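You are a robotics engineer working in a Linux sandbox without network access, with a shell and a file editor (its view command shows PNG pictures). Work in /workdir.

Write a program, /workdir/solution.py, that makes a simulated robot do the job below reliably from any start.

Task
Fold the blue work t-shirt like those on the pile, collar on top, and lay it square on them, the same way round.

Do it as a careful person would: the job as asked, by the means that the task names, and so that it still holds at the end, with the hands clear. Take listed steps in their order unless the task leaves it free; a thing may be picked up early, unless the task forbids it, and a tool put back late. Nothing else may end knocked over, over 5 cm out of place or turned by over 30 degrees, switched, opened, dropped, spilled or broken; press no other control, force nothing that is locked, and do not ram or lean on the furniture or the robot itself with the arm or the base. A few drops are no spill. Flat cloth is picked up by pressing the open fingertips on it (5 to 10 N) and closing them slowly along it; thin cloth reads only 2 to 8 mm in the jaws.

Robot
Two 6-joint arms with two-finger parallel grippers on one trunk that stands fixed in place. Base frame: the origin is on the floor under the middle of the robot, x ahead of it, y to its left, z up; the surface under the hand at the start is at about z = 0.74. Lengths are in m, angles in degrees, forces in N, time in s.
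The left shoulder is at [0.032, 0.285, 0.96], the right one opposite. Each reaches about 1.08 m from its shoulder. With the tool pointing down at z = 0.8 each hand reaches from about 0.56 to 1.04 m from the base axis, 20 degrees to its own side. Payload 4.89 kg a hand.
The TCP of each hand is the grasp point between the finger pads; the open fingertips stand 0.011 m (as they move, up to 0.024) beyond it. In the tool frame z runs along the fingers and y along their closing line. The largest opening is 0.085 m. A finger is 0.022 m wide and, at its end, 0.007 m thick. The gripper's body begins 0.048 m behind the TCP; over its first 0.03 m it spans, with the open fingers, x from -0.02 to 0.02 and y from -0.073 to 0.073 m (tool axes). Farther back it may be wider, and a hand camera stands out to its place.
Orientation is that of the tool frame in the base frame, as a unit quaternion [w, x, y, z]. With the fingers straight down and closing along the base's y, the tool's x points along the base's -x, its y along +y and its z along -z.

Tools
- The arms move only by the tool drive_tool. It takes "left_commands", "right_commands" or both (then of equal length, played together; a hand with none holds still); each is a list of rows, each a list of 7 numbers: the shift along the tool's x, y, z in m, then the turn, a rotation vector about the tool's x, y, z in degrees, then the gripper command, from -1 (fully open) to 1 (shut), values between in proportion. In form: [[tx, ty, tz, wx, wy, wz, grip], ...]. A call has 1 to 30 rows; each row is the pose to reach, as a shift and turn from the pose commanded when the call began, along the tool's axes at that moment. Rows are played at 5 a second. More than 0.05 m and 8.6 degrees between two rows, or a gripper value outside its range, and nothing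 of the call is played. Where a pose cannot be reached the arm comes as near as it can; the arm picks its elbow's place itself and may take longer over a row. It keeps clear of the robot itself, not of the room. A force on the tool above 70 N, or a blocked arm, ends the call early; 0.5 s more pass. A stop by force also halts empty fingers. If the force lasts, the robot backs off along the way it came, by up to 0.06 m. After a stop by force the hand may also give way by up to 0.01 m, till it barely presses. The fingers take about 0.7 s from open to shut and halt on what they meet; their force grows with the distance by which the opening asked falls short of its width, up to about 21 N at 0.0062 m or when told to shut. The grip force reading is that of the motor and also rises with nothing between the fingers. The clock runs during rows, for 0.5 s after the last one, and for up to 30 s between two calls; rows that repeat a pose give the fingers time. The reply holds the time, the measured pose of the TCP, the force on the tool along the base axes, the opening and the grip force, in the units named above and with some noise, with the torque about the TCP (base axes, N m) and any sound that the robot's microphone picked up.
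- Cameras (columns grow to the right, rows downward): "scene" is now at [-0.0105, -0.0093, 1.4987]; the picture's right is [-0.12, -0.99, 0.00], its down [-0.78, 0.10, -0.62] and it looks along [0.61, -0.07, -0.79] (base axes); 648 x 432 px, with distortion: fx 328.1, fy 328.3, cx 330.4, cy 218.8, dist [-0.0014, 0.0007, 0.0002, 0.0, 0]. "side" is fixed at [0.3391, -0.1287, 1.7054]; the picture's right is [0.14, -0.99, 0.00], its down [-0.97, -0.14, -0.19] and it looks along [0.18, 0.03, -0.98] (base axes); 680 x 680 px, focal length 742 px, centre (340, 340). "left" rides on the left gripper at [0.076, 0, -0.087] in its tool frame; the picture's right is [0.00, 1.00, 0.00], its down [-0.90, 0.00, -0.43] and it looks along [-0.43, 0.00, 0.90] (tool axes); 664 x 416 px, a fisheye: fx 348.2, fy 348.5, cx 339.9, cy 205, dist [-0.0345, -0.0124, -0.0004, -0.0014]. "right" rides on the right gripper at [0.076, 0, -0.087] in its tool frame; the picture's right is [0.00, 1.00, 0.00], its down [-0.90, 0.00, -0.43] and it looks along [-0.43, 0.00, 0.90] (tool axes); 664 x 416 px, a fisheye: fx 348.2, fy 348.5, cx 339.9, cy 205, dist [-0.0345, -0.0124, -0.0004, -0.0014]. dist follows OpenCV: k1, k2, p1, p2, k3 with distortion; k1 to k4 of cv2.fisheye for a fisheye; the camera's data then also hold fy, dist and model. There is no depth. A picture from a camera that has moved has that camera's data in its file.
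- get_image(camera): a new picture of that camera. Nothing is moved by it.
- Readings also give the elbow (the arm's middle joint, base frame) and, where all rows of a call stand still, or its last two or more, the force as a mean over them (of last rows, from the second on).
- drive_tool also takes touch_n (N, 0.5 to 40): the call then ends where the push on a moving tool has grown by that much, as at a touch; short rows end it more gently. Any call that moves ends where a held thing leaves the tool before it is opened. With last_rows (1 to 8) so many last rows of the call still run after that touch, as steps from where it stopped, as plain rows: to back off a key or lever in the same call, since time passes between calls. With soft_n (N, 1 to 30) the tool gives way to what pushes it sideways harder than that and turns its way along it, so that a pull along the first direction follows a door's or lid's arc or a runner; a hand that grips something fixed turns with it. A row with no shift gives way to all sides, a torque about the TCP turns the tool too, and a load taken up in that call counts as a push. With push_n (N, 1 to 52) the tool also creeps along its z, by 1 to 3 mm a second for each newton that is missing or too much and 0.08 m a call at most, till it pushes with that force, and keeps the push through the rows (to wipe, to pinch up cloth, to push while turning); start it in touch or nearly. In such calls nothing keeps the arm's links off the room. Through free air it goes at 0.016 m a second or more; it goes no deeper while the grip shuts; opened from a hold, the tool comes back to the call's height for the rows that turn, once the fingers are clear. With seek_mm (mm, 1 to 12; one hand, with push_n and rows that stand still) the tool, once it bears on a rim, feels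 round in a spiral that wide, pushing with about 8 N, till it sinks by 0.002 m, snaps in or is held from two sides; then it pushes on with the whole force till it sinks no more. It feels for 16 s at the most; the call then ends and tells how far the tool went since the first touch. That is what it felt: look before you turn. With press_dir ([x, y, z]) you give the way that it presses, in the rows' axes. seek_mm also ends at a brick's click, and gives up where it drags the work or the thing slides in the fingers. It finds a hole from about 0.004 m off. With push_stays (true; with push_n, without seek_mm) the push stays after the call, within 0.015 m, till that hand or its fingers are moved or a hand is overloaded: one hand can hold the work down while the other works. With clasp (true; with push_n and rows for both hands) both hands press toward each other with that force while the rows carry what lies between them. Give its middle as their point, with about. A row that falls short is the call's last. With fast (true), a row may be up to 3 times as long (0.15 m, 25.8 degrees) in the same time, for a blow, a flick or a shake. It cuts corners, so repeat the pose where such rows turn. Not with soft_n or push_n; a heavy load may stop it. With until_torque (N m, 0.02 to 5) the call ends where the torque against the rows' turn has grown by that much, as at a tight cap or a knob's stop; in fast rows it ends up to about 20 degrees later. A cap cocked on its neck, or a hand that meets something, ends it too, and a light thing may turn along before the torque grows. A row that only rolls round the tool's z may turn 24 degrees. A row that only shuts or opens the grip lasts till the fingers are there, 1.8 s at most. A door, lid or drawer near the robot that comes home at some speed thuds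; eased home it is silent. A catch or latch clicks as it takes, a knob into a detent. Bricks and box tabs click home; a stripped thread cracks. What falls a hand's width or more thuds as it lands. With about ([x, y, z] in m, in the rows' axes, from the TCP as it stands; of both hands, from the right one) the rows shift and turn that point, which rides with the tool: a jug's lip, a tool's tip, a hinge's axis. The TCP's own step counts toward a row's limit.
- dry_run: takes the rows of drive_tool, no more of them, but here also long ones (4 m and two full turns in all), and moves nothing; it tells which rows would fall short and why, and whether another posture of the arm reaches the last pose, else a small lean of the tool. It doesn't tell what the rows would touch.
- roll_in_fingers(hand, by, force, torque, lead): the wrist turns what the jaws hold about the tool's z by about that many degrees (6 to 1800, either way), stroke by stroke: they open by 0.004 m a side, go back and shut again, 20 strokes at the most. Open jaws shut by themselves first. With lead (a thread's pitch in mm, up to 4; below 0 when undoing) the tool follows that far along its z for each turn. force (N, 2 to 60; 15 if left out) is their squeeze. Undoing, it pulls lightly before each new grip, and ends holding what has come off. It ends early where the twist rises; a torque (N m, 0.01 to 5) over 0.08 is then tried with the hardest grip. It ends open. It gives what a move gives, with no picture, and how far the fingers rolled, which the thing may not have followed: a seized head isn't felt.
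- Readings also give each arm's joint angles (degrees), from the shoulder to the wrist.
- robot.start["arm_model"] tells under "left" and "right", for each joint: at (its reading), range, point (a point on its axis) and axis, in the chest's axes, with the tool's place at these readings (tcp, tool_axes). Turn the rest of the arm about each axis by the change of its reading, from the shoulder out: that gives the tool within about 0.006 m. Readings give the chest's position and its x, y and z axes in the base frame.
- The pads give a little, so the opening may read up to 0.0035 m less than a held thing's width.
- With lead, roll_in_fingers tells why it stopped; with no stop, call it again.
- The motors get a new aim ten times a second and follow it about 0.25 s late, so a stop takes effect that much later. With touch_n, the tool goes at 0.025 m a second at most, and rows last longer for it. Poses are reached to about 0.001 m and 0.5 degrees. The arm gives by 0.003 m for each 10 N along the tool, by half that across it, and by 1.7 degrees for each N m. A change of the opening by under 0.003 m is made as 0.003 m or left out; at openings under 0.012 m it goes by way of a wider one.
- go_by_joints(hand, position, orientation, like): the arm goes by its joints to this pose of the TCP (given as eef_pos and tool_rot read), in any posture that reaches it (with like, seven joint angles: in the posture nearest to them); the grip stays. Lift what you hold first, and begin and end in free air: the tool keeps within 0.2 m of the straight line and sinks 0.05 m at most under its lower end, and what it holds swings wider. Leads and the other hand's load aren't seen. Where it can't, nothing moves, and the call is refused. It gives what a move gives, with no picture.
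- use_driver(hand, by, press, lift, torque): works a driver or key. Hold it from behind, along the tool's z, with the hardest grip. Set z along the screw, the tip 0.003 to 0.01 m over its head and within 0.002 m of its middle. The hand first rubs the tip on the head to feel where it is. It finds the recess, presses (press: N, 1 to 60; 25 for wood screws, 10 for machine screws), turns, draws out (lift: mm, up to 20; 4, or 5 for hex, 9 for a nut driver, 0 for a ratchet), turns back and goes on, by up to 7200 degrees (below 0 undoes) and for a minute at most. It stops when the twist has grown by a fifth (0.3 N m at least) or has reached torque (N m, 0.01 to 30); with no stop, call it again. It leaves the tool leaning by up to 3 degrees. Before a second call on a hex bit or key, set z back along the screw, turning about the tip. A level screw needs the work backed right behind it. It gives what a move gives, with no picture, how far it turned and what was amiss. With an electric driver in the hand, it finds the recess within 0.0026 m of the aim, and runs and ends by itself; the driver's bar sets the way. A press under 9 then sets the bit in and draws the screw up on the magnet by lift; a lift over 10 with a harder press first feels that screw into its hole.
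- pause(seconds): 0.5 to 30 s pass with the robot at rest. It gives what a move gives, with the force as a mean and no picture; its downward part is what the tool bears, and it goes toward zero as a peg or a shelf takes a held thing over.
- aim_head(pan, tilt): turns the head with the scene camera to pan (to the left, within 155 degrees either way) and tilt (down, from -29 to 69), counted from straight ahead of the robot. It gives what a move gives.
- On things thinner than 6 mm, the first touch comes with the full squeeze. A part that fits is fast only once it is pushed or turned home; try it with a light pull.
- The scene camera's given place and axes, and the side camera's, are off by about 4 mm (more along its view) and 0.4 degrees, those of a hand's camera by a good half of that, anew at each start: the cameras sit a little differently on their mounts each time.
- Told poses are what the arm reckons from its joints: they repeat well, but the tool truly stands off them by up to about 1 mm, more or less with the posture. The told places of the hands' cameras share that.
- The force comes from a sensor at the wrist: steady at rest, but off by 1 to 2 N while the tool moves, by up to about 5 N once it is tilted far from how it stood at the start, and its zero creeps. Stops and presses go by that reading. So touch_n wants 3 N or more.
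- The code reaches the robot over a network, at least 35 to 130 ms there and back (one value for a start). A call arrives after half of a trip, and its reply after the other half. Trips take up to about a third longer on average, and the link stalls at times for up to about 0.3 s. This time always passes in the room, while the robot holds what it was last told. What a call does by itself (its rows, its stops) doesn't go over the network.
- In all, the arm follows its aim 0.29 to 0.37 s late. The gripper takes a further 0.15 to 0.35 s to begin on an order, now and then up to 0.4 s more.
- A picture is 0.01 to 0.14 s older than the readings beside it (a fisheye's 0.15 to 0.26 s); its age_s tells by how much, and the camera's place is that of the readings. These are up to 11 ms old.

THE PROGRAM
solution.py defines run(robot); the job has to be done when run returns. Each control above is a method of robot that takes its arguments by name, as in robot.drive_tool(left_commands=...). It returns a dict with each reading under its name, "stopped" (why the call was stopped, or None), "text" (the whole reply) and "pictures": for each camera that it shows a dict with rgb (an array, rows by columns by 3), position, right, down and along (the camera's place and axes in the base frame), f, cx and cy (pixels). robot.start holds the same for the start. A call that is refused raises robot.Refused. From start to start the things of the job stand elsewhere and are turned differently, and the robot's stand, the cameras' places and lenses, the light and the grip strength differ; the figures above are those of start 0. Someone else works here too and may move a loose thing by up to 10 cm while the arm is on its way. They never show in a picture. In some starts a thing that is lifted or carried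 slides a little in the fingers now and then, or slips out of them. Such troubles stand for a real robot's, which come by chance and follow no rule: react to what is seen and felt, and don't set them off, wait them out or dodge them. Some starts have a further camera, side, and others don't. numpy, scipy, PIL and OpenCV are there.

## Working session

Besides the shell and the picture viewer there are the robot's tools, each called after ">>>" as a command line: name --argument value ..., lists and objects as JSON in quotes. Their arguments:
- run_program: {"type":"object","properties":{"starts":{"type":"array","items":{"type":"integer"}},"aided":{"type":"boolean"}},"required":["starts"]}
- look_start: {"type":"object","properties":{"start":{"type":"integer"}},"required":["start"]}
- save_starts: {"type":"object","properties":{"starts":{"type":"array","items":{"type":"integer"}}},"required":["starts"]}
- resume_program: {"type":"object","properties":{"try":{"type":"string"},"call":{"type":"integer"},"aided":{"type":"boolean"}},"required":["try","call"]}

Start 0 reads:
time_s: 0.0
left_eef_pos: [0.5751, 0.1762, 1.0137]
left_tool_rot: [0.0, -0.001, 1.0, 0.0]
left_wrist_force: [0.0, 0.0, 0.0]
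left_ft_torque: [0.0, 0.0, 0.0]
left_grip_width: 0.0852
left_finger_force: 0.1
left_joint angles: [11.7, 11.1, 0.0, 97.0, 108.0, 90.0, 11.8]
left_elbow: [0.1381, 0.3968, 1.3768]
right_eef_pos: [0.599, -0.3158, 1.0418]
right_tool_rot: [0.0, -0.001, 1.0, 0.0]
right_wrist_force: [0.0, 0.0, 0.0]
right_ft_torque: [0.0, 0.0, 0.0]
right_grip_width: 0.0852
right_finger_force: 0.0
right_joint angles: [-3.2, 7.1, 0.0, 97.4, 104.5, 90.0, -3.3]
right_elbow: [0.1129, -0.416, 1.3822]
chest position: [0.0, -0.0, 0.96]
chest axes: [[1.0, 0.0004, 0.0], [-0.0004, 1.0, 0.0], [0.0, 0.0, 1.0]]
head pan, tilt: [-7.0, 51.8]
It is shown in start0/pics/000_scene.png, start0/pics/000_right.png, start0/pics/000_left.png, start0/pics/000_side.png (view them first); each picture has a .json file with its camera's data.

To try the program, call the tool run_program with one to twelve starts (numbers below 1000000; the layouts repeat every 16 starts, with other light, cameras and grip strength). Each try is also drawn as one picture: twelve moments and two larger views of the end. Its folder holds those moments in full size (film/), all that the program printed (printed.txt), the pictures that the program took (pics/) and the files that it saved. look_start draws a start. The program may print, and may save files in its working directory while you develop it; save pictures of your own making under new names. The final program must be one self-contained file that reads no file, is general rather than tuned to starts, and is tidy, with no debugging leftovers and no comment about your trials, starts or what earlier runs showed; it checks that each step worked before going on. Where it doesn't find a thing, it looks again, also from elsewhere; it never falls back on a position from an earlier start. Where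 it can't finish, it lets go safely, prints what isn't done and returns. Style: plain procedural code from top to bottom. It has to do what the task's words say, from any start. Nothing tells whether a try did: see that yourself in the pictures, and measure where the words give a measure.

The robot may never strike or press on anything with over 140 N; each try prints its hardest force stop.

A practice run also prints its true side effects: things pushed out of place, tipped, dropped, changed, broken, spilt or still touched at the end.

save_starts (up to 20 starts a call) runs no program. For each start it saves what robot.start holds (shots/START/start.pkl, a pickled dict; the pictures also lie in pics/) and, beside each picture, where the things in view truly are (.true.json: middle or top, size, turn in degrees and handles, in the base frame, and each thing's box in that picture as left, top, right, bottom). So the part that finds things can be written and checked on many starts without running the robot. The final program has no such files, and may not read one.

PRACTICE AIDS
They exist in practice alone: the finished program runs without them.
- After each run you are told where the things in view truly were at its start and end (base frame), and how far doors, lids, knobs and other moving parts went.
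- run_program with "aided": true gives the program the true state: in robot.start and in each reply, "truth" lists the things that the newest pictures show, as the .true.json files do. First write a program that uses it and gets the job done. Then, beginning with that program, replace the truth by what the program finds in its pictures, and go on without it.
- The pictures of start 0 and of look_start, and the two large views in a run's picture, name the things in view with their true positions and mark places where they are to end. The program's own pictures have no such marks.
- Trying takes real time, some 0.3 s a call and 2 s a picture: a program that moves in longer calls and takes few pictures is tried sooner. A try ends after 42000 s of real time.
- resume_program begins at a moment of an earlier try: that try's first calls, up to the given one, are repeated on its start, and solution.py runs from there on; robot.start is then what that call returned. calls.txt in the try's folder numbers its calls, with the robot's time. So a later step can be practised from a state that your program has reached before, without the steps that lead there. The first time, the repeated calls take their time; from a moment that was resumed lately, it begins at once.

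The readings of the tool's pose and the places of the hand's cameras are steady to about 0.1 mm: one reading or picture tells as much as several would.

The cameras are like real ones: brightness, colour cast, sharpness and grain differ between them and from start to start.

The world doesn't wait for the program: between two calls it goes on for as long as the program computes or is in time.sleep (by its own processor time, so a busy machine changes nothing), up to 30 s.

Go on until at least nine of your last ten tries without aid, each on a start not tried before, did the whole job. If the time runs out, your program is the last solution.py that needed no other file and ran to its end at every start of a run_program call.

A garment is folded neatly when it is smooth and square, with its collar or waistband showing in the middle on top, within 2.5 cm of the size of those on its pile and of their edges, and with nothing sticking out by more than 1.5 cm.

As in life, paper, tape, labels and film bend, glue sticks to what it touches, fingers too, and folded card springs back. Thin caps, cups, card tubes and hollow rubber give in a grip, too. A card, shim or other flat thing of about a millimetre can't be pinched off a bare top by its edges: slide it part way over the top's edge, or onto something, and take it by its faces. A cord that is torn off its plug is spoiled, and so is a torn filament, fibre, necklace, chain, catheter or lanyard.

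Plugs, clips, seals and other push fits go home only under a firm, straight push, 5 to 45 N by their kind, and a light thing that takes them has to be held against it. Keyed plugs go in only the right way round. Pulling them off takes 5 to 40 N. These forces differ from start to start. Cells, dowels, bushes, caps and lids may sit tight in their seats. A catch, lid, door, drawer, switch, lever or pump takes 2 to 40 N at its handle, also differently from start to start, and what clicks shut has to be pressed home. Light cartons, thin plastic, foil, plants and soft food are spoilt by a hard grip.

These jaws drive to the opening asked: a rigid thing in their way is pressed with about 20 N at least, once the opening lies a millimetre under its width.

```bash
cd /workdir; ls -laR . | head -50; cat start0/pics/*.json; nproc; free -g; python3 -V
```

```text
.:
total 16
drwxr-xr-x  4 agent agent 4096 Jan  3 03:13 .
drwxr-xr-x 22 root  root  4096 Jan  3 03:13 ..
drwxr-xr-x  2 agent agent 4096 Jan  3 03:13 pics
drwxr-xr-x  3 agent agent 4096 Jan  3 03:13 start0

./pics:
total 8
drwxr-xr-x 2 agent agent 4096 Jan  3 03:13 .
drwxr-xr-x 4 agent agent 4096 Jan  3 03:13 ..

./start0:
total 12
drwxr-xr-x 3 agent agent 4096 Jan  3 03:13 .
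drwxr-xr-x 4 agent agent 4096 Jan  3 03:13 ..
drwxr-xr-x 2 agent agent 4096 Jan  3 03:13 pics

./start0/pics:
total 1588
drwxr-xr-x 2 agent agent   4096 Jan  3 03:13 .
drwxr-xr-x 3 agent agent   4096 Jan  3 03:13 ..
-rw-r--r-- 1 agent agent    276 Jan  1  1970 000_left.json
-rw-r--r-- 1 agent agent 344588 Jan  1  1970 000_left.png
-rw-r--r-- 1 agent agent    275 Jan  1  1970 000_right.json
-rw-r--r-- 1 agent agent 303776 Jan  1  1970 000_right.png
-rw-r--r-- 1 agent agent    276 Jan  1  1970 000_scene.json
-rw-r--r-- 1 agent agent 406559 Jan  1  1970 000_scene.png
-rw-r--r-- 1 agent agent    199 Jan  1  1970 000_side.json
-rw-r--r-- 1 agent agent 533619 Jan  1  1970 000_side.png
{"position": [0.4994, 0.1767, 1.1013], "right": [-0.0022, 1.0, -0.0015], "down": [0.9032, 0.0027, 0.4292], "along": [0.4292, -0.0005, -0.9032], "f": 348.2, "cx": 339.9, "cy": 205.0, "fy": 348.5, "dist": [-0.0345, -0.0124, -0.0004, -0.0014], "model": "fisheye", "age_s": 0.208}{"position": [0.5229, -0.3162, 1.1296], "right": [-0.0017, 1.0, -0.0014], "down": [0.903, 0.0022, 0.4296], "along": [0.4296, -0.0005, -0.903], "f": 348.2, "cx": 339.9, "cy": 205.0, "fy": 348.5, "dist": [-0.0345, -0.0124, -0.0004, -0.0014], "model": "fisheye", "age_s": 0.215}{"position": [-0.0105, -0.0093, 1.4987], "right": [-0.1211, -0.9926, 0.0], "down": [-0.7803, 0.0952, -0.6181], "along": [0.6135, -0.0749, -0.7861], "f": 328.1, "cx": 330.4, "cy": 218.8, "fy": 328.3, "dist": [-0.0014, 0.0007, 0.0002, 0.0, 0], "model": "radial", "age_s": 0.037}{"position": [0.3391, -0.1287, 1.7054], "right": [0.1407, -0.9901, 0.0], "down": [-0.9728, -0.1382, -0.1858], "along": [0.1839, 0.0261, -0.9826], "f": 742.3, "cx": 340.0, "cy": 340.0, "age_s": 0.047}2
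               total        used        free      shared  buff/cache   available
Mem:               3           0           3           0           0           3
Swap:              0           0           0
Python 3.13.15
```

View /workdir/start0/pics/000_scene.png

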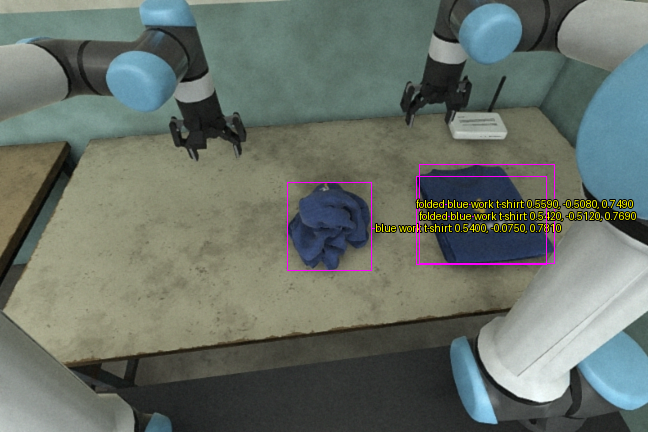

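View /workdir/start0/pics/000_side.png

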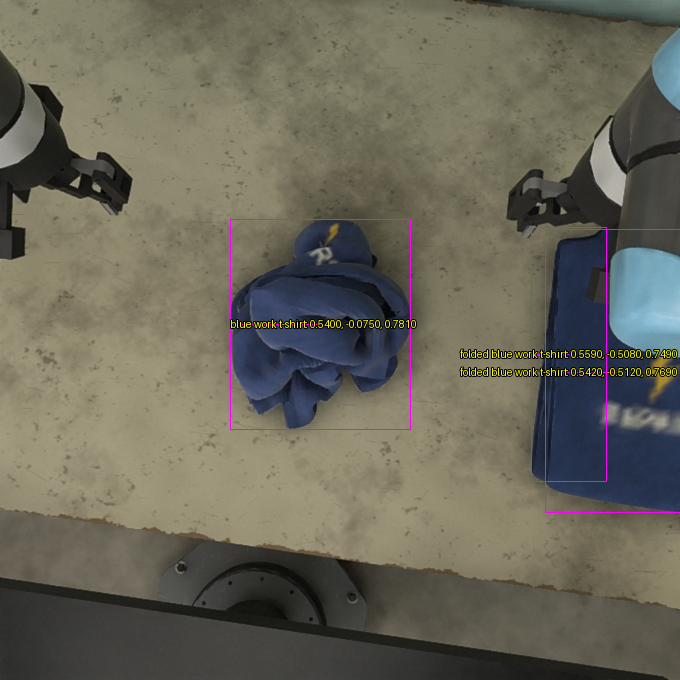

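View /workdir/start0/pics/000_left.png

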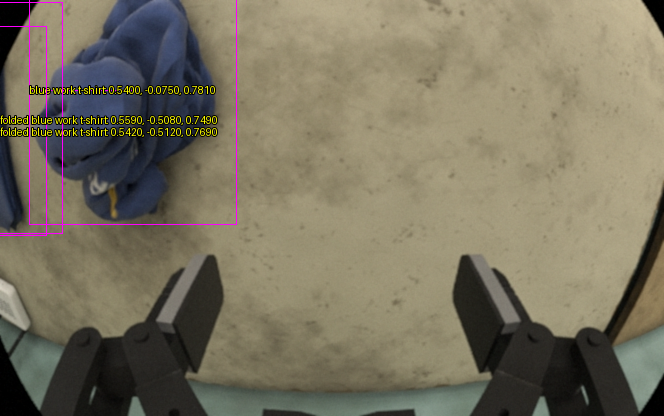

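View /workdir/start0/pics/000_right.png

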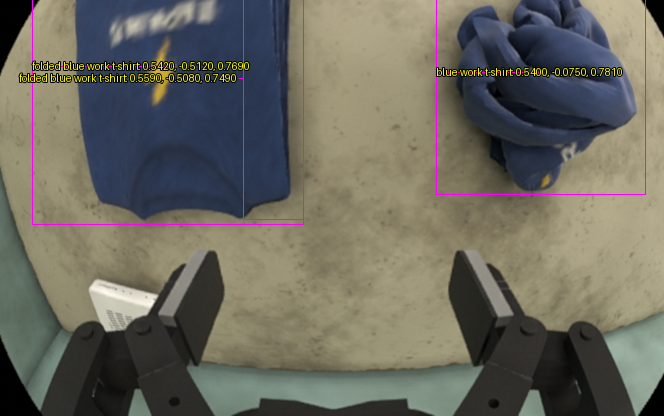

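>>> save_starts --starts '[0,1,2,3,4,5,6,7,8,9,10,11,12,13,14,15]'

```text
shots/0: start.pkl, pics/000_scene.true.json, pics/000_right.true.json, pics/000_left.true.json, pics/000_side.true.json
shots/1: start.pkl, pics/000_scene.true.json, pics/000_right.true.json, pics/000_left.true.json, pics/000_side.true.json
shots/2: start.pkl, pics/000_scene.true.json, pics/000_right.true.json, pics/000_left.true.json, pics/000_side.true.json
shots/3: start.pkl, pics/000_scene.true.json, pics/000_right.true.json, pics/000_left.true.json, pics/000_side.true.json
shots/4: start.pkl, pics/000_scene.true.json, pics/000_right.true.json, pics/000_left.true.json, pics/000_side.true.json
shots/5: start.pkl, pics/000_scene.true.json, pics/000_right.true.json, pics/000_left.true.json, pics/000_side.true.json
shots/6: start.pkl, pics/000_scene.true.json, pics/000_right.true.json, pics/000_left.true.json, pics/000_side.true.json
shots/7: start.pkl, pics/000_scene.true.json, pics/000_right.true.json, pics/000_left.true.json, pics/000_side.true.json
shots/8: start.pkl, pics/000_scene.true.json, pics/000_right.true.json, pics/000_left.true.json, pics/000_side.true.json
shots/9: start.pkl, pics/000_scene.true.json, pics/000_right.true.json, pics/000_left.true.json, pics/000_side.true.json
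shots/10: start.pkl, pics/000_scene.true.json, pics/000_right.true.json, pics/000_left.true.json, pics/000_side.true.json
shots/11: start.pkl, pics/000_scene.true.json, pics/000_right.true.json, pics/000_left.true.json, pics/000_side.true.json
shots/12: start.pkl, pics/000_scene.true.json, pics/000_right.true.json, pics/000_left.true.json, pics/000_side.true.json
shots/13: start.pkl, pics/000_scene.true.json, pics/000_right.true.json, pics/000_left.true.json, pics/000_side.true.json
shots/14: start.pkl, pics/000_scene.true.json, pics/000_right.true.json, pics/000_left.true.json, pics/000_side.true.json
shots/15: start.pkl, pics/000_scene.true.json, pics/000_right.true.json, pics/000_left.true.json, pics/000_side.true.json
```

```bash
cd /workdir; ls shots/0 shots/0/pics; cat shots/0/pics/000_scene.true.json; echo; python3 -c "
import pickle,json
s=pickle.load(open('shots/0/start.pkl','rb'))
for k,v in s.items():
    if k=='pictures':
        for c,p in v.items(): print(c,{a:(b.shape if a=='rgb' else b) for a,b in p.items()})
    else: print(k,v)
for i in range(16):
    s=pickle.load(open(f'shots/{i}/start.pkl','rb'))
    print(i,list(s['pictures']),s['left_eef_pos'],s['right_eef_pos'],s['pictures']['scene']['position'],s['pictures']['scene']['f'],s['pictures']['scene']['rgb'].shape, s['pictures']['left']['rgb'].shape)
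    t=json.load(open(f'shots/{i}/pics/000_scene.true.json'))
    print('   ',t)
"; pip list 2>/dev/null; which gcc g++ cc clang
```

```text
shots/0:
pics
start.pkl

shots/0/pics:
000_left.json
000_left.png
000_left.true.json
000_right.json
000_right.png
000_right.true.json
000_scene.json
000_scene.png
000_scene.true.json
000_side.json
000_side.png
000_side.true.json
{"time_s": 0.0, "things": [{"name": "blue work t-shirt", "centre": [0.54, -0.075, 0.781], "corners": [[0.396, -0.055, 0.752], [0.544, -0.189, 0.769], [0.68, -0.055, 0.742], [0.54, 0.045, 0.751]], "top_z": 0.881, "own_corners": [[0.399, -0.052, 0.742], [0.538, -0.056, 0.741], [0.467, -0.164, 0.743], [0.46, -0.007, 0.741]], "lies_open": 0.13, "neck": [0.68, -0.062, 0.749], "box": [287, 182, 371, 270]}, {"name": "folded blue work t-shirt", "centre": [0.542, -0.512, 0.769], "size": [0.286, 0.372, 0.02], "yaw": -89.0, "tilt": 0, "foot_top_z": [0.76, 0.779], "box": [419, 164, 554, 263]}, {"name": "folded blue work t-shirt", "centre": [0.559, -0.508, 0.749], "size": [0.286, 0.372, 0.02], "yaw": -92.0, "tilt": 0, "foot_top_z": [0.736, 0.762], "box": [416, 176, 546, 264]}]}
stopped None
text time_s: 0.0
left_eef_pos: [0.5751, 0.1762, 1.0137]
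left_tool_rot: [0.0, -0.001, 1.0, 0.0]
left_wrist_force: [0.0, 0.0, 0.0]
left_ft_torque: [0.0, 0.0, 0.0]
left_grip_width: 0.0852
left_finger_force: 0.1
left_joint angles: [11.7, 11.1, 0.0, 97.0, 108.0, 90.0, 11.8]
left_elbow: [0.1381, 0.3968, 1.3768]
right_eef_pos: [0.599, -0.3158, 1.0418]
right_tool_rot: [0.0, -0.001, 1.0, 0.0]
right_wrist_force: [0.0, 0.0, 0.0]
right_ft_torque: [0.0, 0.0, 0.0]
right_grip_width: 0.0852
right_finger_force: 0.0
right_joint angles: [-3.2, 7.1, 0.0, 97.4, 104.5, 90.0, -3.3]
right_elbow: [0.1129, -0.416, 1.3822]
chest position: [0.0, -0.0, 0.96]
chest axes: [[1.0, 0.0004, 0.0], [-0.0004, 1.0, 0.0], [0.0, 0.0, 1.0]]
head pan, tilt: [-7.0, 51.8]
time_s 0.0
left_eef_pos [0.5751, 0.1762, 1.0137]
left_tool_rot [0.0, -0.001, 1.0, 0.0]
left_wrist_force [0.0, 0.0, 0.0]
left_ft_torque [0.0, 0.0, 0.0]
left_grip_width 0.0852
left_finger_force 0.1
left_joint angles [11.7, 11.1, 0.0, 97.0, 108.0, 90.0, 11.8]
left_elbow [0.1381, 0.3968, 1.3768]
right_eef_pos [0.599, -0.3158, 1.0418]
right_tool_rot [0.0, -0.001, 1.0, 0.0]
right_wrist_force [0.0, 0.0, 0.0]
right_ft_torque [0.0, 0.0, 0.0]
right_grip_width 0.0852
right_finger_force 0.0
right_joint angles [-3.2, 7.1, 0.0, 97.4, 104.5, 90.0, -3.3]
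right_elbow [0.1129, -0.416, 1.3822]
chest position [0.0, -0.0, 0.96]
chest axes [[1.0, 0.0004, 0.0], [-0.0004, 1.0, 0.0], [0.0, 0.0, 1.0]]
head pan, tilt [-7.0, 51.8]
scene {'position': array([-0.0105, -0.0093,  1.4987]), 'right': array([-0.1211, -0.9926,  0.    ]), 'down': array([-0.7803,  0.0952, -0.6181]), 'along': array([ 0.6135, -0.0749, -0.7861]), 'f': 328.1, 'cx': 330.4, 'cy': 218.8, 'fy': 328.3, 'dist': array([-0.0014,  0.0007,  0.0002,  0.    ,  0.    ]), 'model': 'radial', 'age_s': 0.037, 'rgb': (432, 648, 3)}
right {'position': array([ 0.5229, -0.3162,  1.1296]), 'right': array([-0.0017,  1.    , -0.0014]), 'down': array([0.903 , 0.0022, 0.4296]), 'along': array([ 4.296e-01, -5.000e-04, -9.030e-01]), 'f': 348.2, 'cx': 339.9, 'cy': 205.0, 'fy': 348.5, 'dist': array([-0.0345, -0.0124, -0.0004, -0.0014]), 'model': 'fisheye', 'age_s': 0.215, 'rgb': (416, 664, 3)}
left {'position': array([0.4994, 0.1767, 1.1013]), 'right': array([-0.0022,  1.    , -0.0015]), 'down': array([0.9032, 0.0027, 0.4292]), 'along': array([ 4.292e-01, -5.000e-04, -9.032e-01]), 'f': 348.2, 'cx': 339.9, 'cy': 205.0, 'fy': 348.5, 'dist': array([-0.0345, -0.0124, -0.0004, -0.0014]), 'model': 'fisheye', 'age_s': 0.208, 'rgb': (416, 664, 3)}
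side {'position': array([ 0.3391, -0.1287,  1.7054]), 'right': array([ 0.1407, -0.9901,  0.    ]), 'down': array([-0.9728, -0.1382, -0.1858]), 'along': array([ 0.1839,  0.0261, -0.9826]), 'f': 742.3, 'cx': 340.0, 'cy': 340.0, 'age_s': 0.047, 'rgb': (680, 680, 3)}
arm_model {'left': {'at': [11.75, 11.06, 0.0, 96.99, 108.03, 89.98, 11.8], 'range': [[-170.0, 170.0], [-95.0, 112.0], [0.0, 0.0], [2.0, 164.0], [-66.0, 273.0], [-170.0, 170.0], [-175.0, 175.0]], 'point': [[0.06, 0.42, 0.0], [0.0319, 0.2849, 0.0], [0.0319, 0.2849, 0.0], [0.1384, 0.3965, 0.4171], [0.5033, 0.3207, 0.2956], [0.4775, 0.1963, 0.2956], [0.5753, 0.1759, 0.1956]], 'axis': [[0.0, 0.0, -1.0], [0.2036, 0.9791, 0.0], [0.0, 0.0, 0.0], [0.2036, 0.9791, 0.0], [-0.2036, -0.9791, 0.0], [0.9791, -0.2036, -0.0004], [0.0004, 0.0003, 1.0]], 'slides': [False, False, False, False, False, False, False], 'tcp': [0.5753, 0.1759, 0.0535], 'tool_axes': [[-1.0, -0.0009, 0.0004], [-0.0009, 1.0, -0.0003], [-0.0004, -0.0003, -1.0]]}, 'right': {'at': [-3.22, 7.11, 0.0, 97.37, 104.47, 90.0, -3.25], 'range': [[-170.0, 170.0], [-95.0, 112.0], [0.0, 0.0], [2.0, 164.0], [-66.0, 273.0], [-170.0, 170.0], [-175.0, 175.0]], 'point': [[0.06, -0.42, 0.0], [0.0678, -0.2822, 0.0], [0.0678, -0.2822, 0.0], [0.1129, -0.416, 0.4217], [0.4919, -0.4373, 0.3237], [0.499, -0.3105, 0.3237], [0.5988, -0.3161, 0.2237]], 'axis': [[0.0, 0.0, 1.0], [0.0561, 0.9984, 0.0], [0.0, 0.0, 0.0], [0.0561, 0.9984, 0.0], [-0.0561, -0.9984, 0.0], [-0.9984, 0.0561, 0.0001], [-0.0001, 0.0, -1.0]], 'slides': [False, False, False, False, False, False, False], 'tcp': [0.5988, -0.3161, 0.0817], 'tool_axes': [[-1.0, -0.0006, 0.0001], [-0.0006, 1.0, 0.0], [-0.0001, 0.0, -1.0]]}}
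0 ['scene', 'right', 'left', 'side'] [0.5751, 0.1762, 1.0137] [0.599, -0.3158, 1.0418] [-0.0105 -0.0093  1.4987] 328.1 (432, 648, 3) (416, 664, 3)
    {'time_s': 0.0, 'things': [{'name': 'blue work t-shirt', 'centre': [0.54, -0.075, 0.781], 'corners': [[0.396, -0.055, 0.752], [0.544, -0.189, 0.769], [0.68, -0.055, 0.742], [0.54, 0.045, 0.751]], 'top_z': 0.881, 'own_corners': [[0.399, -0.052, 0.742], [0.538, -0.056, 0.741], [0.467, -0.164, 0.743], [0.46, -0.007, 0.741]], 'lies_open': 0.13, 'neck': [0.68, -0.062, 0.749], 'box': [287, 182, 371, 270]}, {'name': 'folded blue work t-shirt', 'centre': [0.542, -0.512, 0.769], 'size': [0.286, 0.372, 0.02], 'yaw': -89.0, 'tilt': 0, 'foot_top_z': [0.76, 0.779], 'box': [419, 164, 554, 263]}, {'name': 'folded blue work t-shirt', 'centre': [0.559, -0.508, 0.749], 'size': [0.286, 0.372, 0.02], 'yaw': -92.0, 'tilt': 0, 'foot_top_z': [0.736, 0.762], 'box': [416, 176, 546, 264]}]}
1 ['scene', 'right', 'left', 'side'] [0.4285, 0.4814, 1.1057] [0.5597, -0.0313, 1.0528] [-0.0118  0.0097  1.4972] 318.4 (432, 648, 3) (416, 664, 3)
    {'time_s': 0.0, 'things': [{'name': 'blue work t-shirt', 'centre': [0.53, 0.131, 0.781], 'corners': [[0.384, 0.137, 0.752], [0.544, 0.018, 0.769], [0.666, 0.165, 0.742], [0.517, 0.251, 0.751]], 'top_z': 0.881, 'own_corners': [[0.387, 0.139, 0.742], [0.525, 0.149, 0.741], [0.466, 0.035, 0.743], [0.443, 0.19, 0.741]], 'lies_open': 0.13, 'neck': [0.667, 0.158, 0.749], 'box': [273, 179, 354, 266]}, {'name': 'folded blue work t-shirt', 'centre': [0.465, -0.241, 0.769], 'size': [0.286, 0.372, 0.02], 'yaw': -71.0, 'tilt': 0, 'foot_top_z': [0.76, 0.779], 'box': [384, 198, 533, 325]}, {'name': 'folded blue work t-shirt', 'centre': [0.476, -0.235, 0.749], 'size': [0.286, 0.372, 0.02], 'yaw': -74.0, 'tilt': 0, 'foot_top_z':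 [0.736, 0.762], 'box': [382, 208, 523, 324]}]}
2 ['scene', 'right', 'left', 'side'] [0.5588, 0.3204, 1.028] [0.6548, -0.1649, 1.0189] [-0.0084  0.0238  1.5064] 342.5 (432, 648, 3) (416, 664, 3)
    {'time_s': 0.0, 'things': [{'name': 'blue work t-shirt', 'centre': [0.553, 0.116, 0.781], 'corners': [[0.41, 0.089, 0.752], [0.593, 0.009, 0.769], [0.679, 0.179, 0.742], [0.503, 0.224, 0.747]], 'top_z': 0.881, 'own_corners': [[0.413, 0.092, 0.742], [0.545, 0.132, 0.741], [0.512, 0.008, 0.743], [0.456, 0.154, 0.741]], 'lies_open': 0.13, 'neck': [0.682, 0.172, 0.749], 'box': [314, 216, 402, 309]}, {'name': 'folded blue work t-shirt', 'centre': [0.532, -0.461, 0.769], 'size': [0.286, 0.372, 0.02], 'yaw': -87.0, 'tilt': 0, 'foot_top_z': [0.76, 0.779], 'box': [526, 260, 661, 416]}, {'name': 'folded blue work t-shirt', 'centre': [0.548, -0.454, 0.749], 'size': [0.286, 0.372, 0.02], 'yaw': -90.0, 'tilt': 0, 'foot_top_z': [0.736, 0.762], 'box': [522, 263, 661, 420]}]}
3 ['scene', 'right', 'left', 'side'] [0.616, 0.359, 1.0886] [0.4711, -0.057, 1.1224] [-0.0059  0.0247  1.5111] 343.9 (432, 648, 3) (416, 664, 3)
    {'time_s': 0.0, 'things': [{'name': 'blue work t-shirt', 'centre': [0.806, 0.199, 0.781], 'corners': [[0.668, 0.245, 0.752], [0.789, 0.087, 0.769], [0.947, 0.193, 0.742], [0.815, 0.319, 0.747]], 'top_z': 0.881, 'own_corners': [[0.672, 0.247, 0.742], [0.807, 0.218, 0.741], [0.718, 0.125, 0.743], [0.74, 0.28, 0.741]], 'lies_open': 0.13, 'neck': [0.946, 0.186, 0.749], 'box': [313, 179, 389, 245]}]}
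4 ['scene', 'right', 'left', 'side'] [0.6126, 0.3802, 1.0781] [0.5379, -0.1584, 1.0559] [-0.0059  0.0184  1.5081] 303.3 (432, 648, 3) (416, 664, 3)
    {'time_s': 0.0, 'things': [{'name': 'blue work t-shirt', 'centre': [0.699, 0.151, 0.781], 'corners': [[0.563, 0.202, 0.752], [0.678, 0.039, 0.769], [0.84, 0.14, 0.742], [0.725, 0.268, 0.751]], 'top_z': 0.881, 'own_corners': [[0.567, 0.204, 0.742], [0.701, 0.17, 0.741], [0.608, 0.08, 0.743], [0.635, 0.235, 0.741]], 'lies_open': 0.13, 'neck': [0.839, 0.133, 0.749], 'box': [298, 195, 371, 259]}]}
5 ['scene', 'right', 'left', 'side'] [0.5157, 0.2197, 1.0438] [0.6646, -0.1725, 1.0134] [-0.0128  0.0069  1.4955] 338.6 (432, 648, 3) (416, 664, 3)
    {'time_s': 0.0, 'things': [{'name': 'blue work t-shirt', 'centre': [0.486, 0.077, 0.781], 'corners': [[0.342, 0.096, 0.752], [0.491, -0.037, 0.769], [0.626, 0.098, 0.742], [0.472, 0.196, 0.747]], 'top_z': 0.881, 'own_corners': [[0.345, 0.098, 0.742], [0.483, 0.095, 0.741], [0.414, -0.013, 0.743], [0.405, 0.144, 0.741]], 'lies_open': 0.13, 'neck': [0.626, 0.091, 0.749], 'box': [276, 180, 365, 276]}, {'name': 'folded blue work t-shirt', 'centre': [0.538, -0.479, 0.769], 'size': [0.286, 0.372, 0.02], 'yaw': -95.0, 'tilt': 0, 'foot_top_z': [0.76, 0.779], 'box': [475, 173, 595, 290]}, {'name': 'folded blue work t-shirt', 'centre': [0.554, -0.482, 0.749], 'size': [0.286, 0.372, 0.02], 'yaw': -98.0, 'tilt': 0, 'foot_top_z': [0.736, 0.762], 'box': [473, 177, 574, 293]}]}
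6 ['scene', 'right', 'left', 'side'] [0.5168, 0.5025, 1.084] [0.5599, 0.0275, 1.0412] [-0.0124  0.0254  1.5012] 249.0 (432, 648, 3) (416, 664, 3)
    {'time_s': 0.0, 'things': [{'name': 'blue work t-shirt', 'centre': [0.563, 0.177, 0.781], 'corners': [[0.42, 0.205, 0.752], [0.56, 0.063, 0.769], [0.703, 0.189, 0.742], [0.569, 0.297, 0.751]], 'top_z': 0.881, 'own_corners': [[0.423, 0.207, 0.742], [0.561, 0.195, 0.741], [0.485, 0.092, 0.743], [0.486, 0.249, 0.741]], 'lies_open': 0.13, 'neck': [0.703, 0.182, 0.749], 'box': [310, 196, 374, 255]}, {'name': 'folded blue work t-shirt', 'centre': [0.538, -0.295, 0.769], 'size': [0.286, 0.372, 0.02], 'yaw': -103.0, 'tilt': 0, 'foot_top_z': [0.76, 0.779], 'box': [421, 220, 526, 334]}, {'name': 'folded blue work t-shirt', 'centre': [0.553, -0.291, 0.749], 'size': [0.286, 0.372, 0.02], 'yaw': -105.0, 'tilt': 0, 'foot_top_z': [0.736, 0.762], 'box': [416, 222, 505, 334]}]}
7 ['scene', 'right', 'left', 'side'] [0.4706, -0.0588, 1.1224] [0.5309, -0.5538, 1.0163] [-0.0181 -0.0448  1.5067] 283.6 (432, 648, 3) (416, 664, 3)
    {'time_s': 0.0, 'things': [{'name': 'blue work t-shirt', 'centre': [0.563, -0.425, 0.781], 'corners': [[0.417, -0.413, 0.752], [0.573, -0.538, 0.769], [0.701, -0.396, 0.742], [0.542, -0.306, 0.747]], 'top_z': 0.881, 'own_corners': [[0.421, -0.411, 0.742], [0.559, -0.407, 0.741], [0.495, -0.518, 0.743], [0.478, -0.362, 0.741]], 'lies_open': 0.13, 'neck': [0.701, -0.404, 0.749], 'box': [296, 194, 358, 259]}, {'name': 'folded blue work t-shirt', 'centre': [0.562, -0.878, 0.769], 'size': [0.286, 0.372, 0.02], 'yaw': -107.0, 'tilt': 0, 'foot_top_z': [0.76, 0.779], 'box': [374, 160, 400, 199]}, {'name': 'folded blue work t-shirt', 'centre': [0.576, -0.87, 0.749], 'size': [0.286, 0.372, 0.02], 'yaw': -110.0, 'tilt': 0, 'foot_top_z':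 [0.736, 0.762], 'box': [372, 166, 396, 207]}]}
8 ['scene', 'right', 'left', 'side'] [0.5406, 0.2716, 1.0696] [0.5393, -0.153, 1.1003] [-0.0114  0.0026  1.4969] 269.3 (432, 648, 3) (416, 664, 3)
    {'time_s': 0.0, 'things': [{'name': 'blue work t-shirt', 'centre': [0.531, 0.072, 0.781], 'corners': [[0.388, 0.045, 0.752], [0.571, -0.034, 0.769], [0.657, 0.136, 0.742], [0.481, 0.181, 0.747]], 'top_z': 0.881, 'own_corners': [[0.391, 0.048, 0.742], [0.523, 0.089, 0.741], [0.491, -0.036, 0.743], [0.433, 0.11, 0.741]], 'lies_open': 0.13, 'neck': [0.66, 0.129, 0.749], 'box': [278, 185, 346, 259]}]}
9 ['scene', 'right', 'left', 'side'] [0.5707, 0.2055, 1.057] [0.6458, -0.2417, 1.0428] [-0.0107 -0.012   1.499 ] 262.4 (432, 648, 3) (416, 664, 3)
    {'time_s': 0.0, 'things': [{'name': 'blue work t-shirt', 'centre': [0.567, -0.054, 0.781], 'corners': [[0.422, -0.045, 0.752], [0.58, -0.167, 0.769], [0.705, -0.023, 0.742], [0.545, 0.064, 0.747]], 'top_z': 0.881, 'own_corners': [[0.425, -0.042, 0.742], [0.563, -0.036, 0.741], [0.501, -0.148, 0.743], [0.482, 0.007, 0.741]], 'lies_open': 0.13, 'neck': [0.706, -0.03, 0.749], 'box': [284, 186, 349, 257]}, {'name': 'folded blue work t-shirt', 'centre': [0.607, -0.564, 0.769], 'size': [0.286, 0.372, 0.02], 'yaw': -104.0, 'tilt': 0, 'foot_top_z': [0.76, 0.779], 'box': [409, 162, 495, 234]}, {'name': 'folded blue work t-shirt', 'centre': [0.622, -0.558, 0.749], 'size': [0.286, 0.372, 0.02], 'yaw': -107.0, 'tilt': 0, 'foot_top_z': [0.736, 0.762], 'box': [407, 166, 489, 236]}]}
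10 ['scene', 'right', 'left', 'side'] [0.5416, 0.3911, 1.0777] [0.5605, -0.0064, 1.0395] [-0.0074  0.0096  1.5034] 296.9 (432, 648, 3) (416, 664, 3)
    {'time_s': 0.0, 'things': [{'name': 'blue work t-shirt', 'centre': [0.629, 0.141, 0.781], 'corners': [[0.485, 0.119, 0.752], [0.666, 0.033, 0.769], [0.757, 0.201, 0.742], [0.594, 0.256, 0.751]], 'top_z': 0.881, 'own_corners': [[0.488, 0.122, 0.742], [0.622, 0.158, 0.741], [0.585, 0.035, 0.743], [0.533, 0.182, 0.741]], 'lies_open': 0.13, 'neck': [0.759, 0.194, 0.749], 'box': [277, 187, 348, 261]}, {'name': 'folded blue work t-shirt', 'centre': [0.64, -0.262, 0.769], 'size': [0.286, 0.372, 0.02], 'yaw': -100.0, 'tilt': 0, 'foot_top_z': [0.76, 0.779], 'box': [389, 190, 488, 288]}, {'name': 'folded blue work t-shirt', 'centre': [0.655, -0.261, 0.749], 'size': [0.286, 0.372, 0.02], 'yaw': -103.0, 'tilt': 0, 'foot_top_z': [0.736, 0.762], 'box': [384, 194, 480, 290]}]}
11 ['scene', 'right', 'left', 'side'] [0.6611, 0.336, 1.0327] [0.6173, -0.1167, 1.0416] [-0.0078  0.0034  1.5019] 332.2 (432, 648, 3) (416, 664, 3)
    {'time_s': 0.0, 'things': [{'name': 'blue work t-shirt', 'centre': [0.591, 0.018, 0.781], 'corners': [[0.448, -0.009, 0.752], [0.632, -0.088, 0.769], [0.717, 0.082, 0.742], [0.54, 0.127, 0.747]], 'top_z': 0.881, 'own_corners': [[0.451, -0.006, 0.742], [0.583, 0.035, 0.741], [0.551, -0.09, 0.743], [0.493, 0.056, 0.741]], 'lies_open': 0.13, 'neck': [0.72, 0.076, 0.749], 'box': [295, 184, 378, 271]}, {'name': 'folded blue work t-shirt', 'centre': [0.626, -0.464, 0.769], 'size': [0.286, 0.372, 0.02], 'yaw': -73.0, 'tilt': 0, 'foot_top_z': [0.76, 0.779], 'box': [440, 174, 592, 280]}, {'name': 'folded blue work t-shirt', 'centre': [0.638, -0.456, 0.749], 'size': [0.286, 0.372, 0.02], 'yaw': -75.0, 'tilt': 0, 'foot_top_z':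 [0.736, 0.762], 'box': [437, 185, 584, 281]}]}
12 ['scene', 'right', 'left', 'side'] [0.5338, 0.2865, 1.0509] [0.589, -0.201, 1.107] [-0.0043  0.0049  1.5076] 247.9 (432, 648, 3) (416, 664, 3)
    {'time_s': 0.0, 'things': [{'name': 'blue work t-shirt', 'centre': [0.705, 0.064, 0.781], 'corners': [[0.564, 0.026, 0.752], [0.752, -0.04, 0.769], [0.826, 0.136, 0.742], [0.646, 0.168, 0.747]], 'top_z': 0.881, 'own_corners': [[0.566, 0.029, 0.742], [0.695, 0.079, 0.741], [0.672, -0.047, 0.743], [0.604, 0.094, 0.741]], 'lies_open': 0.13, 'neck': [0.829, 0.13, 0.749], 'box': [297, 197, 353, 254]}]}
13 ['scene', 'right', 'left', 'side'] [0.5244, 0.198, 1.1163] [0.5368, -0.1612, 1.1155] [-9.7000e-03  1.3000e-03  1.4992e+00] 267.8 (432, 648, 3) (416, 664, 3)
    {'time_s': 0.0, 'things': [{'name': 'blue work t-shirt', 'centre': [0.548, -0.001, 0.781], 'corners': [[0.403, 0.016, 0.752], [0.554, -0.115, 0.769], [0.687, 0.022, 0.742], [0.533, 0.118, 0.747]], 'top_z': 0.881, 'own_corners': [[0.407, 0.019, 0.742], [0.545, 0.017, 0.741], [0.477, -0.092, 0.743], [0.466, 0.065, 0.741]], 'lies_open': 0.13, 'neck': [0.688, 0.015, 0.749], 'box': [298, 192, 366, 265]}, {'name': 'folded blue work t-shirt', 'centre': [0.592, -0.432, 0.769], 'size': [0.286, 0.372, 0.02], 'yaw': -77.0, 'tilt': 0, 'foot_top_z': [0.76, 0.779], 'box': [404, 181, 523, 267]}]}
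14 ['scene', 'right', 'left', 'side'] [0.6353, 0.2185, 1.0435] [0.6058, -0.3217, 1.0179] [-0.0047 -0.0121  1.5082] 284.7 (432, 648, 3) (416, 664, 3)
    {'time_s': 0.0, 'things': [{'name': 'blue work t-shirt', 'centre': [0.704, -0.127, 0.781], 'corners': [[0.558, -0.13, 0.752], [0.725, -0.24, 0.769], [0.839, -0.087, 0.742], [0.685, -0.009, 0.751]], 'top_z': 0.881, 'own_corners': [[0.561, -0.127, 0.742], [0.698, -0.11, 0.741], [0.645, -0.227, 0.743], [0.614, -0.073, 0.741]], 'lies_open': 0.13, 'neck': [0.84, -0.094, 0.749], 'box': [302, 193, 366, 258]}, {'name': 'folded blue work t-shirt', 'centre': [0.727, -0.581, 0.769], 'size': [0.286, 0.372, 0.02], 'yaw': -73.0, 'tilt': 0, 'foot_top_z': [0.76, 0.779], 'box': [400, 175, 515, 248]}, {'name': 'folded blue work t-shirt', 'centre': [0.739, -0.572, 0.749], 'size': [0.286, 0.372, 0.02], 'yaw': -76.0, 'tilt': 0, 'foot_top_z': [0.736, 0.762], 'box': [398, 188, 510, 252]}]}
15 ['scene', 'right', 'left', 'side'] [0.6998, 0.3678, 1.0435] [0.5529, -0.0907, 1.026] [-0.0109  0.0133  1.4989] 250.5 (432, 648, 3) (416, 664, 3)
    {'time_s': 0.0, 'things': [{'name': 'blue work t-shirt', 'centre': [0.524, 0.122, 0.781], 'corners': [[0.386, 0.169, 0.752], [0.507, 0.01, 0.769], [0.665, 0.116, 0.742], [0.534, 0.242, 0.747]], 'top_z': 0.881, 'own_corners': [[0.39, 0.17, 0.742], [0.525, 0.141, 0.741], [0.436, 0.048, 0.743], [0.458, 0.203, 0.741]], 'lies_open': 0.13, 'neck': [0.664, 0.109, 0.749], 'box': [292, 197, 358, 261]}, {'name': 'folded blue work t-shirt', 'centre': [0.574, -0.375, 0.769], 'size': [0.286, 0.372, 0.02], 'yaw': -77.0, 'tilt': 0, 'foot_top_z': [0.76, 0.779], 'box': [419, 197, 533, 283]}, {'name': 'folded blue work t-shirt', 'centre': [0.587, -0.362, 0.749], 'size': [0.286, 0.372, 0.02], 'yaw': -80.0, 'tilt': 0, 'foot_top_z':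 [0.736, 0.762], 'box': [416, 205, 525, 284]}]}which: no gcc in (/usr/local/sbin:/usr/local/bin:/usr/sbin:/usr/bin:/sbin:/bin)
which: no g++ in (/usr/local/sbin:/usr/local/bin:/usr/sbin:/usr/bin:/sbin:/bin)
which: no cc in (/usr/local/sbin:/usr/local/bin:/usr/sbin:/usr/bin:/sbin:/bin)
which: no clang in (/usr/local/sbin:/usr/local/bin:/usr/sbin:/usr/bin:/sbin:/bin)
```

```bash
cd /workdir; mkdir -p v; python3 -c "
import pickle,cv2,numpy as np
for b in range(2):
  ims=[]
  for i in range(8*b,8*b+8):
    s=pickle.load(open(f'shots/{i}/start.pkl','rb'))
    im=cv2.resize(s['pictures']['scene']['rgb'],(648,432))[:,:,::-1].copy()
    cv2.putText(im,str(i),(10,30),0,1,(0,0,255),2)
    ims.append(im)
  ims.append(ims[0]*0)
  cv2.imwrite(f'v/m{b}.png',np.vstack([np.hstack(ims[3*r:3*r+3]) for r in range(3)]))
"
```

```text
(no output)
```

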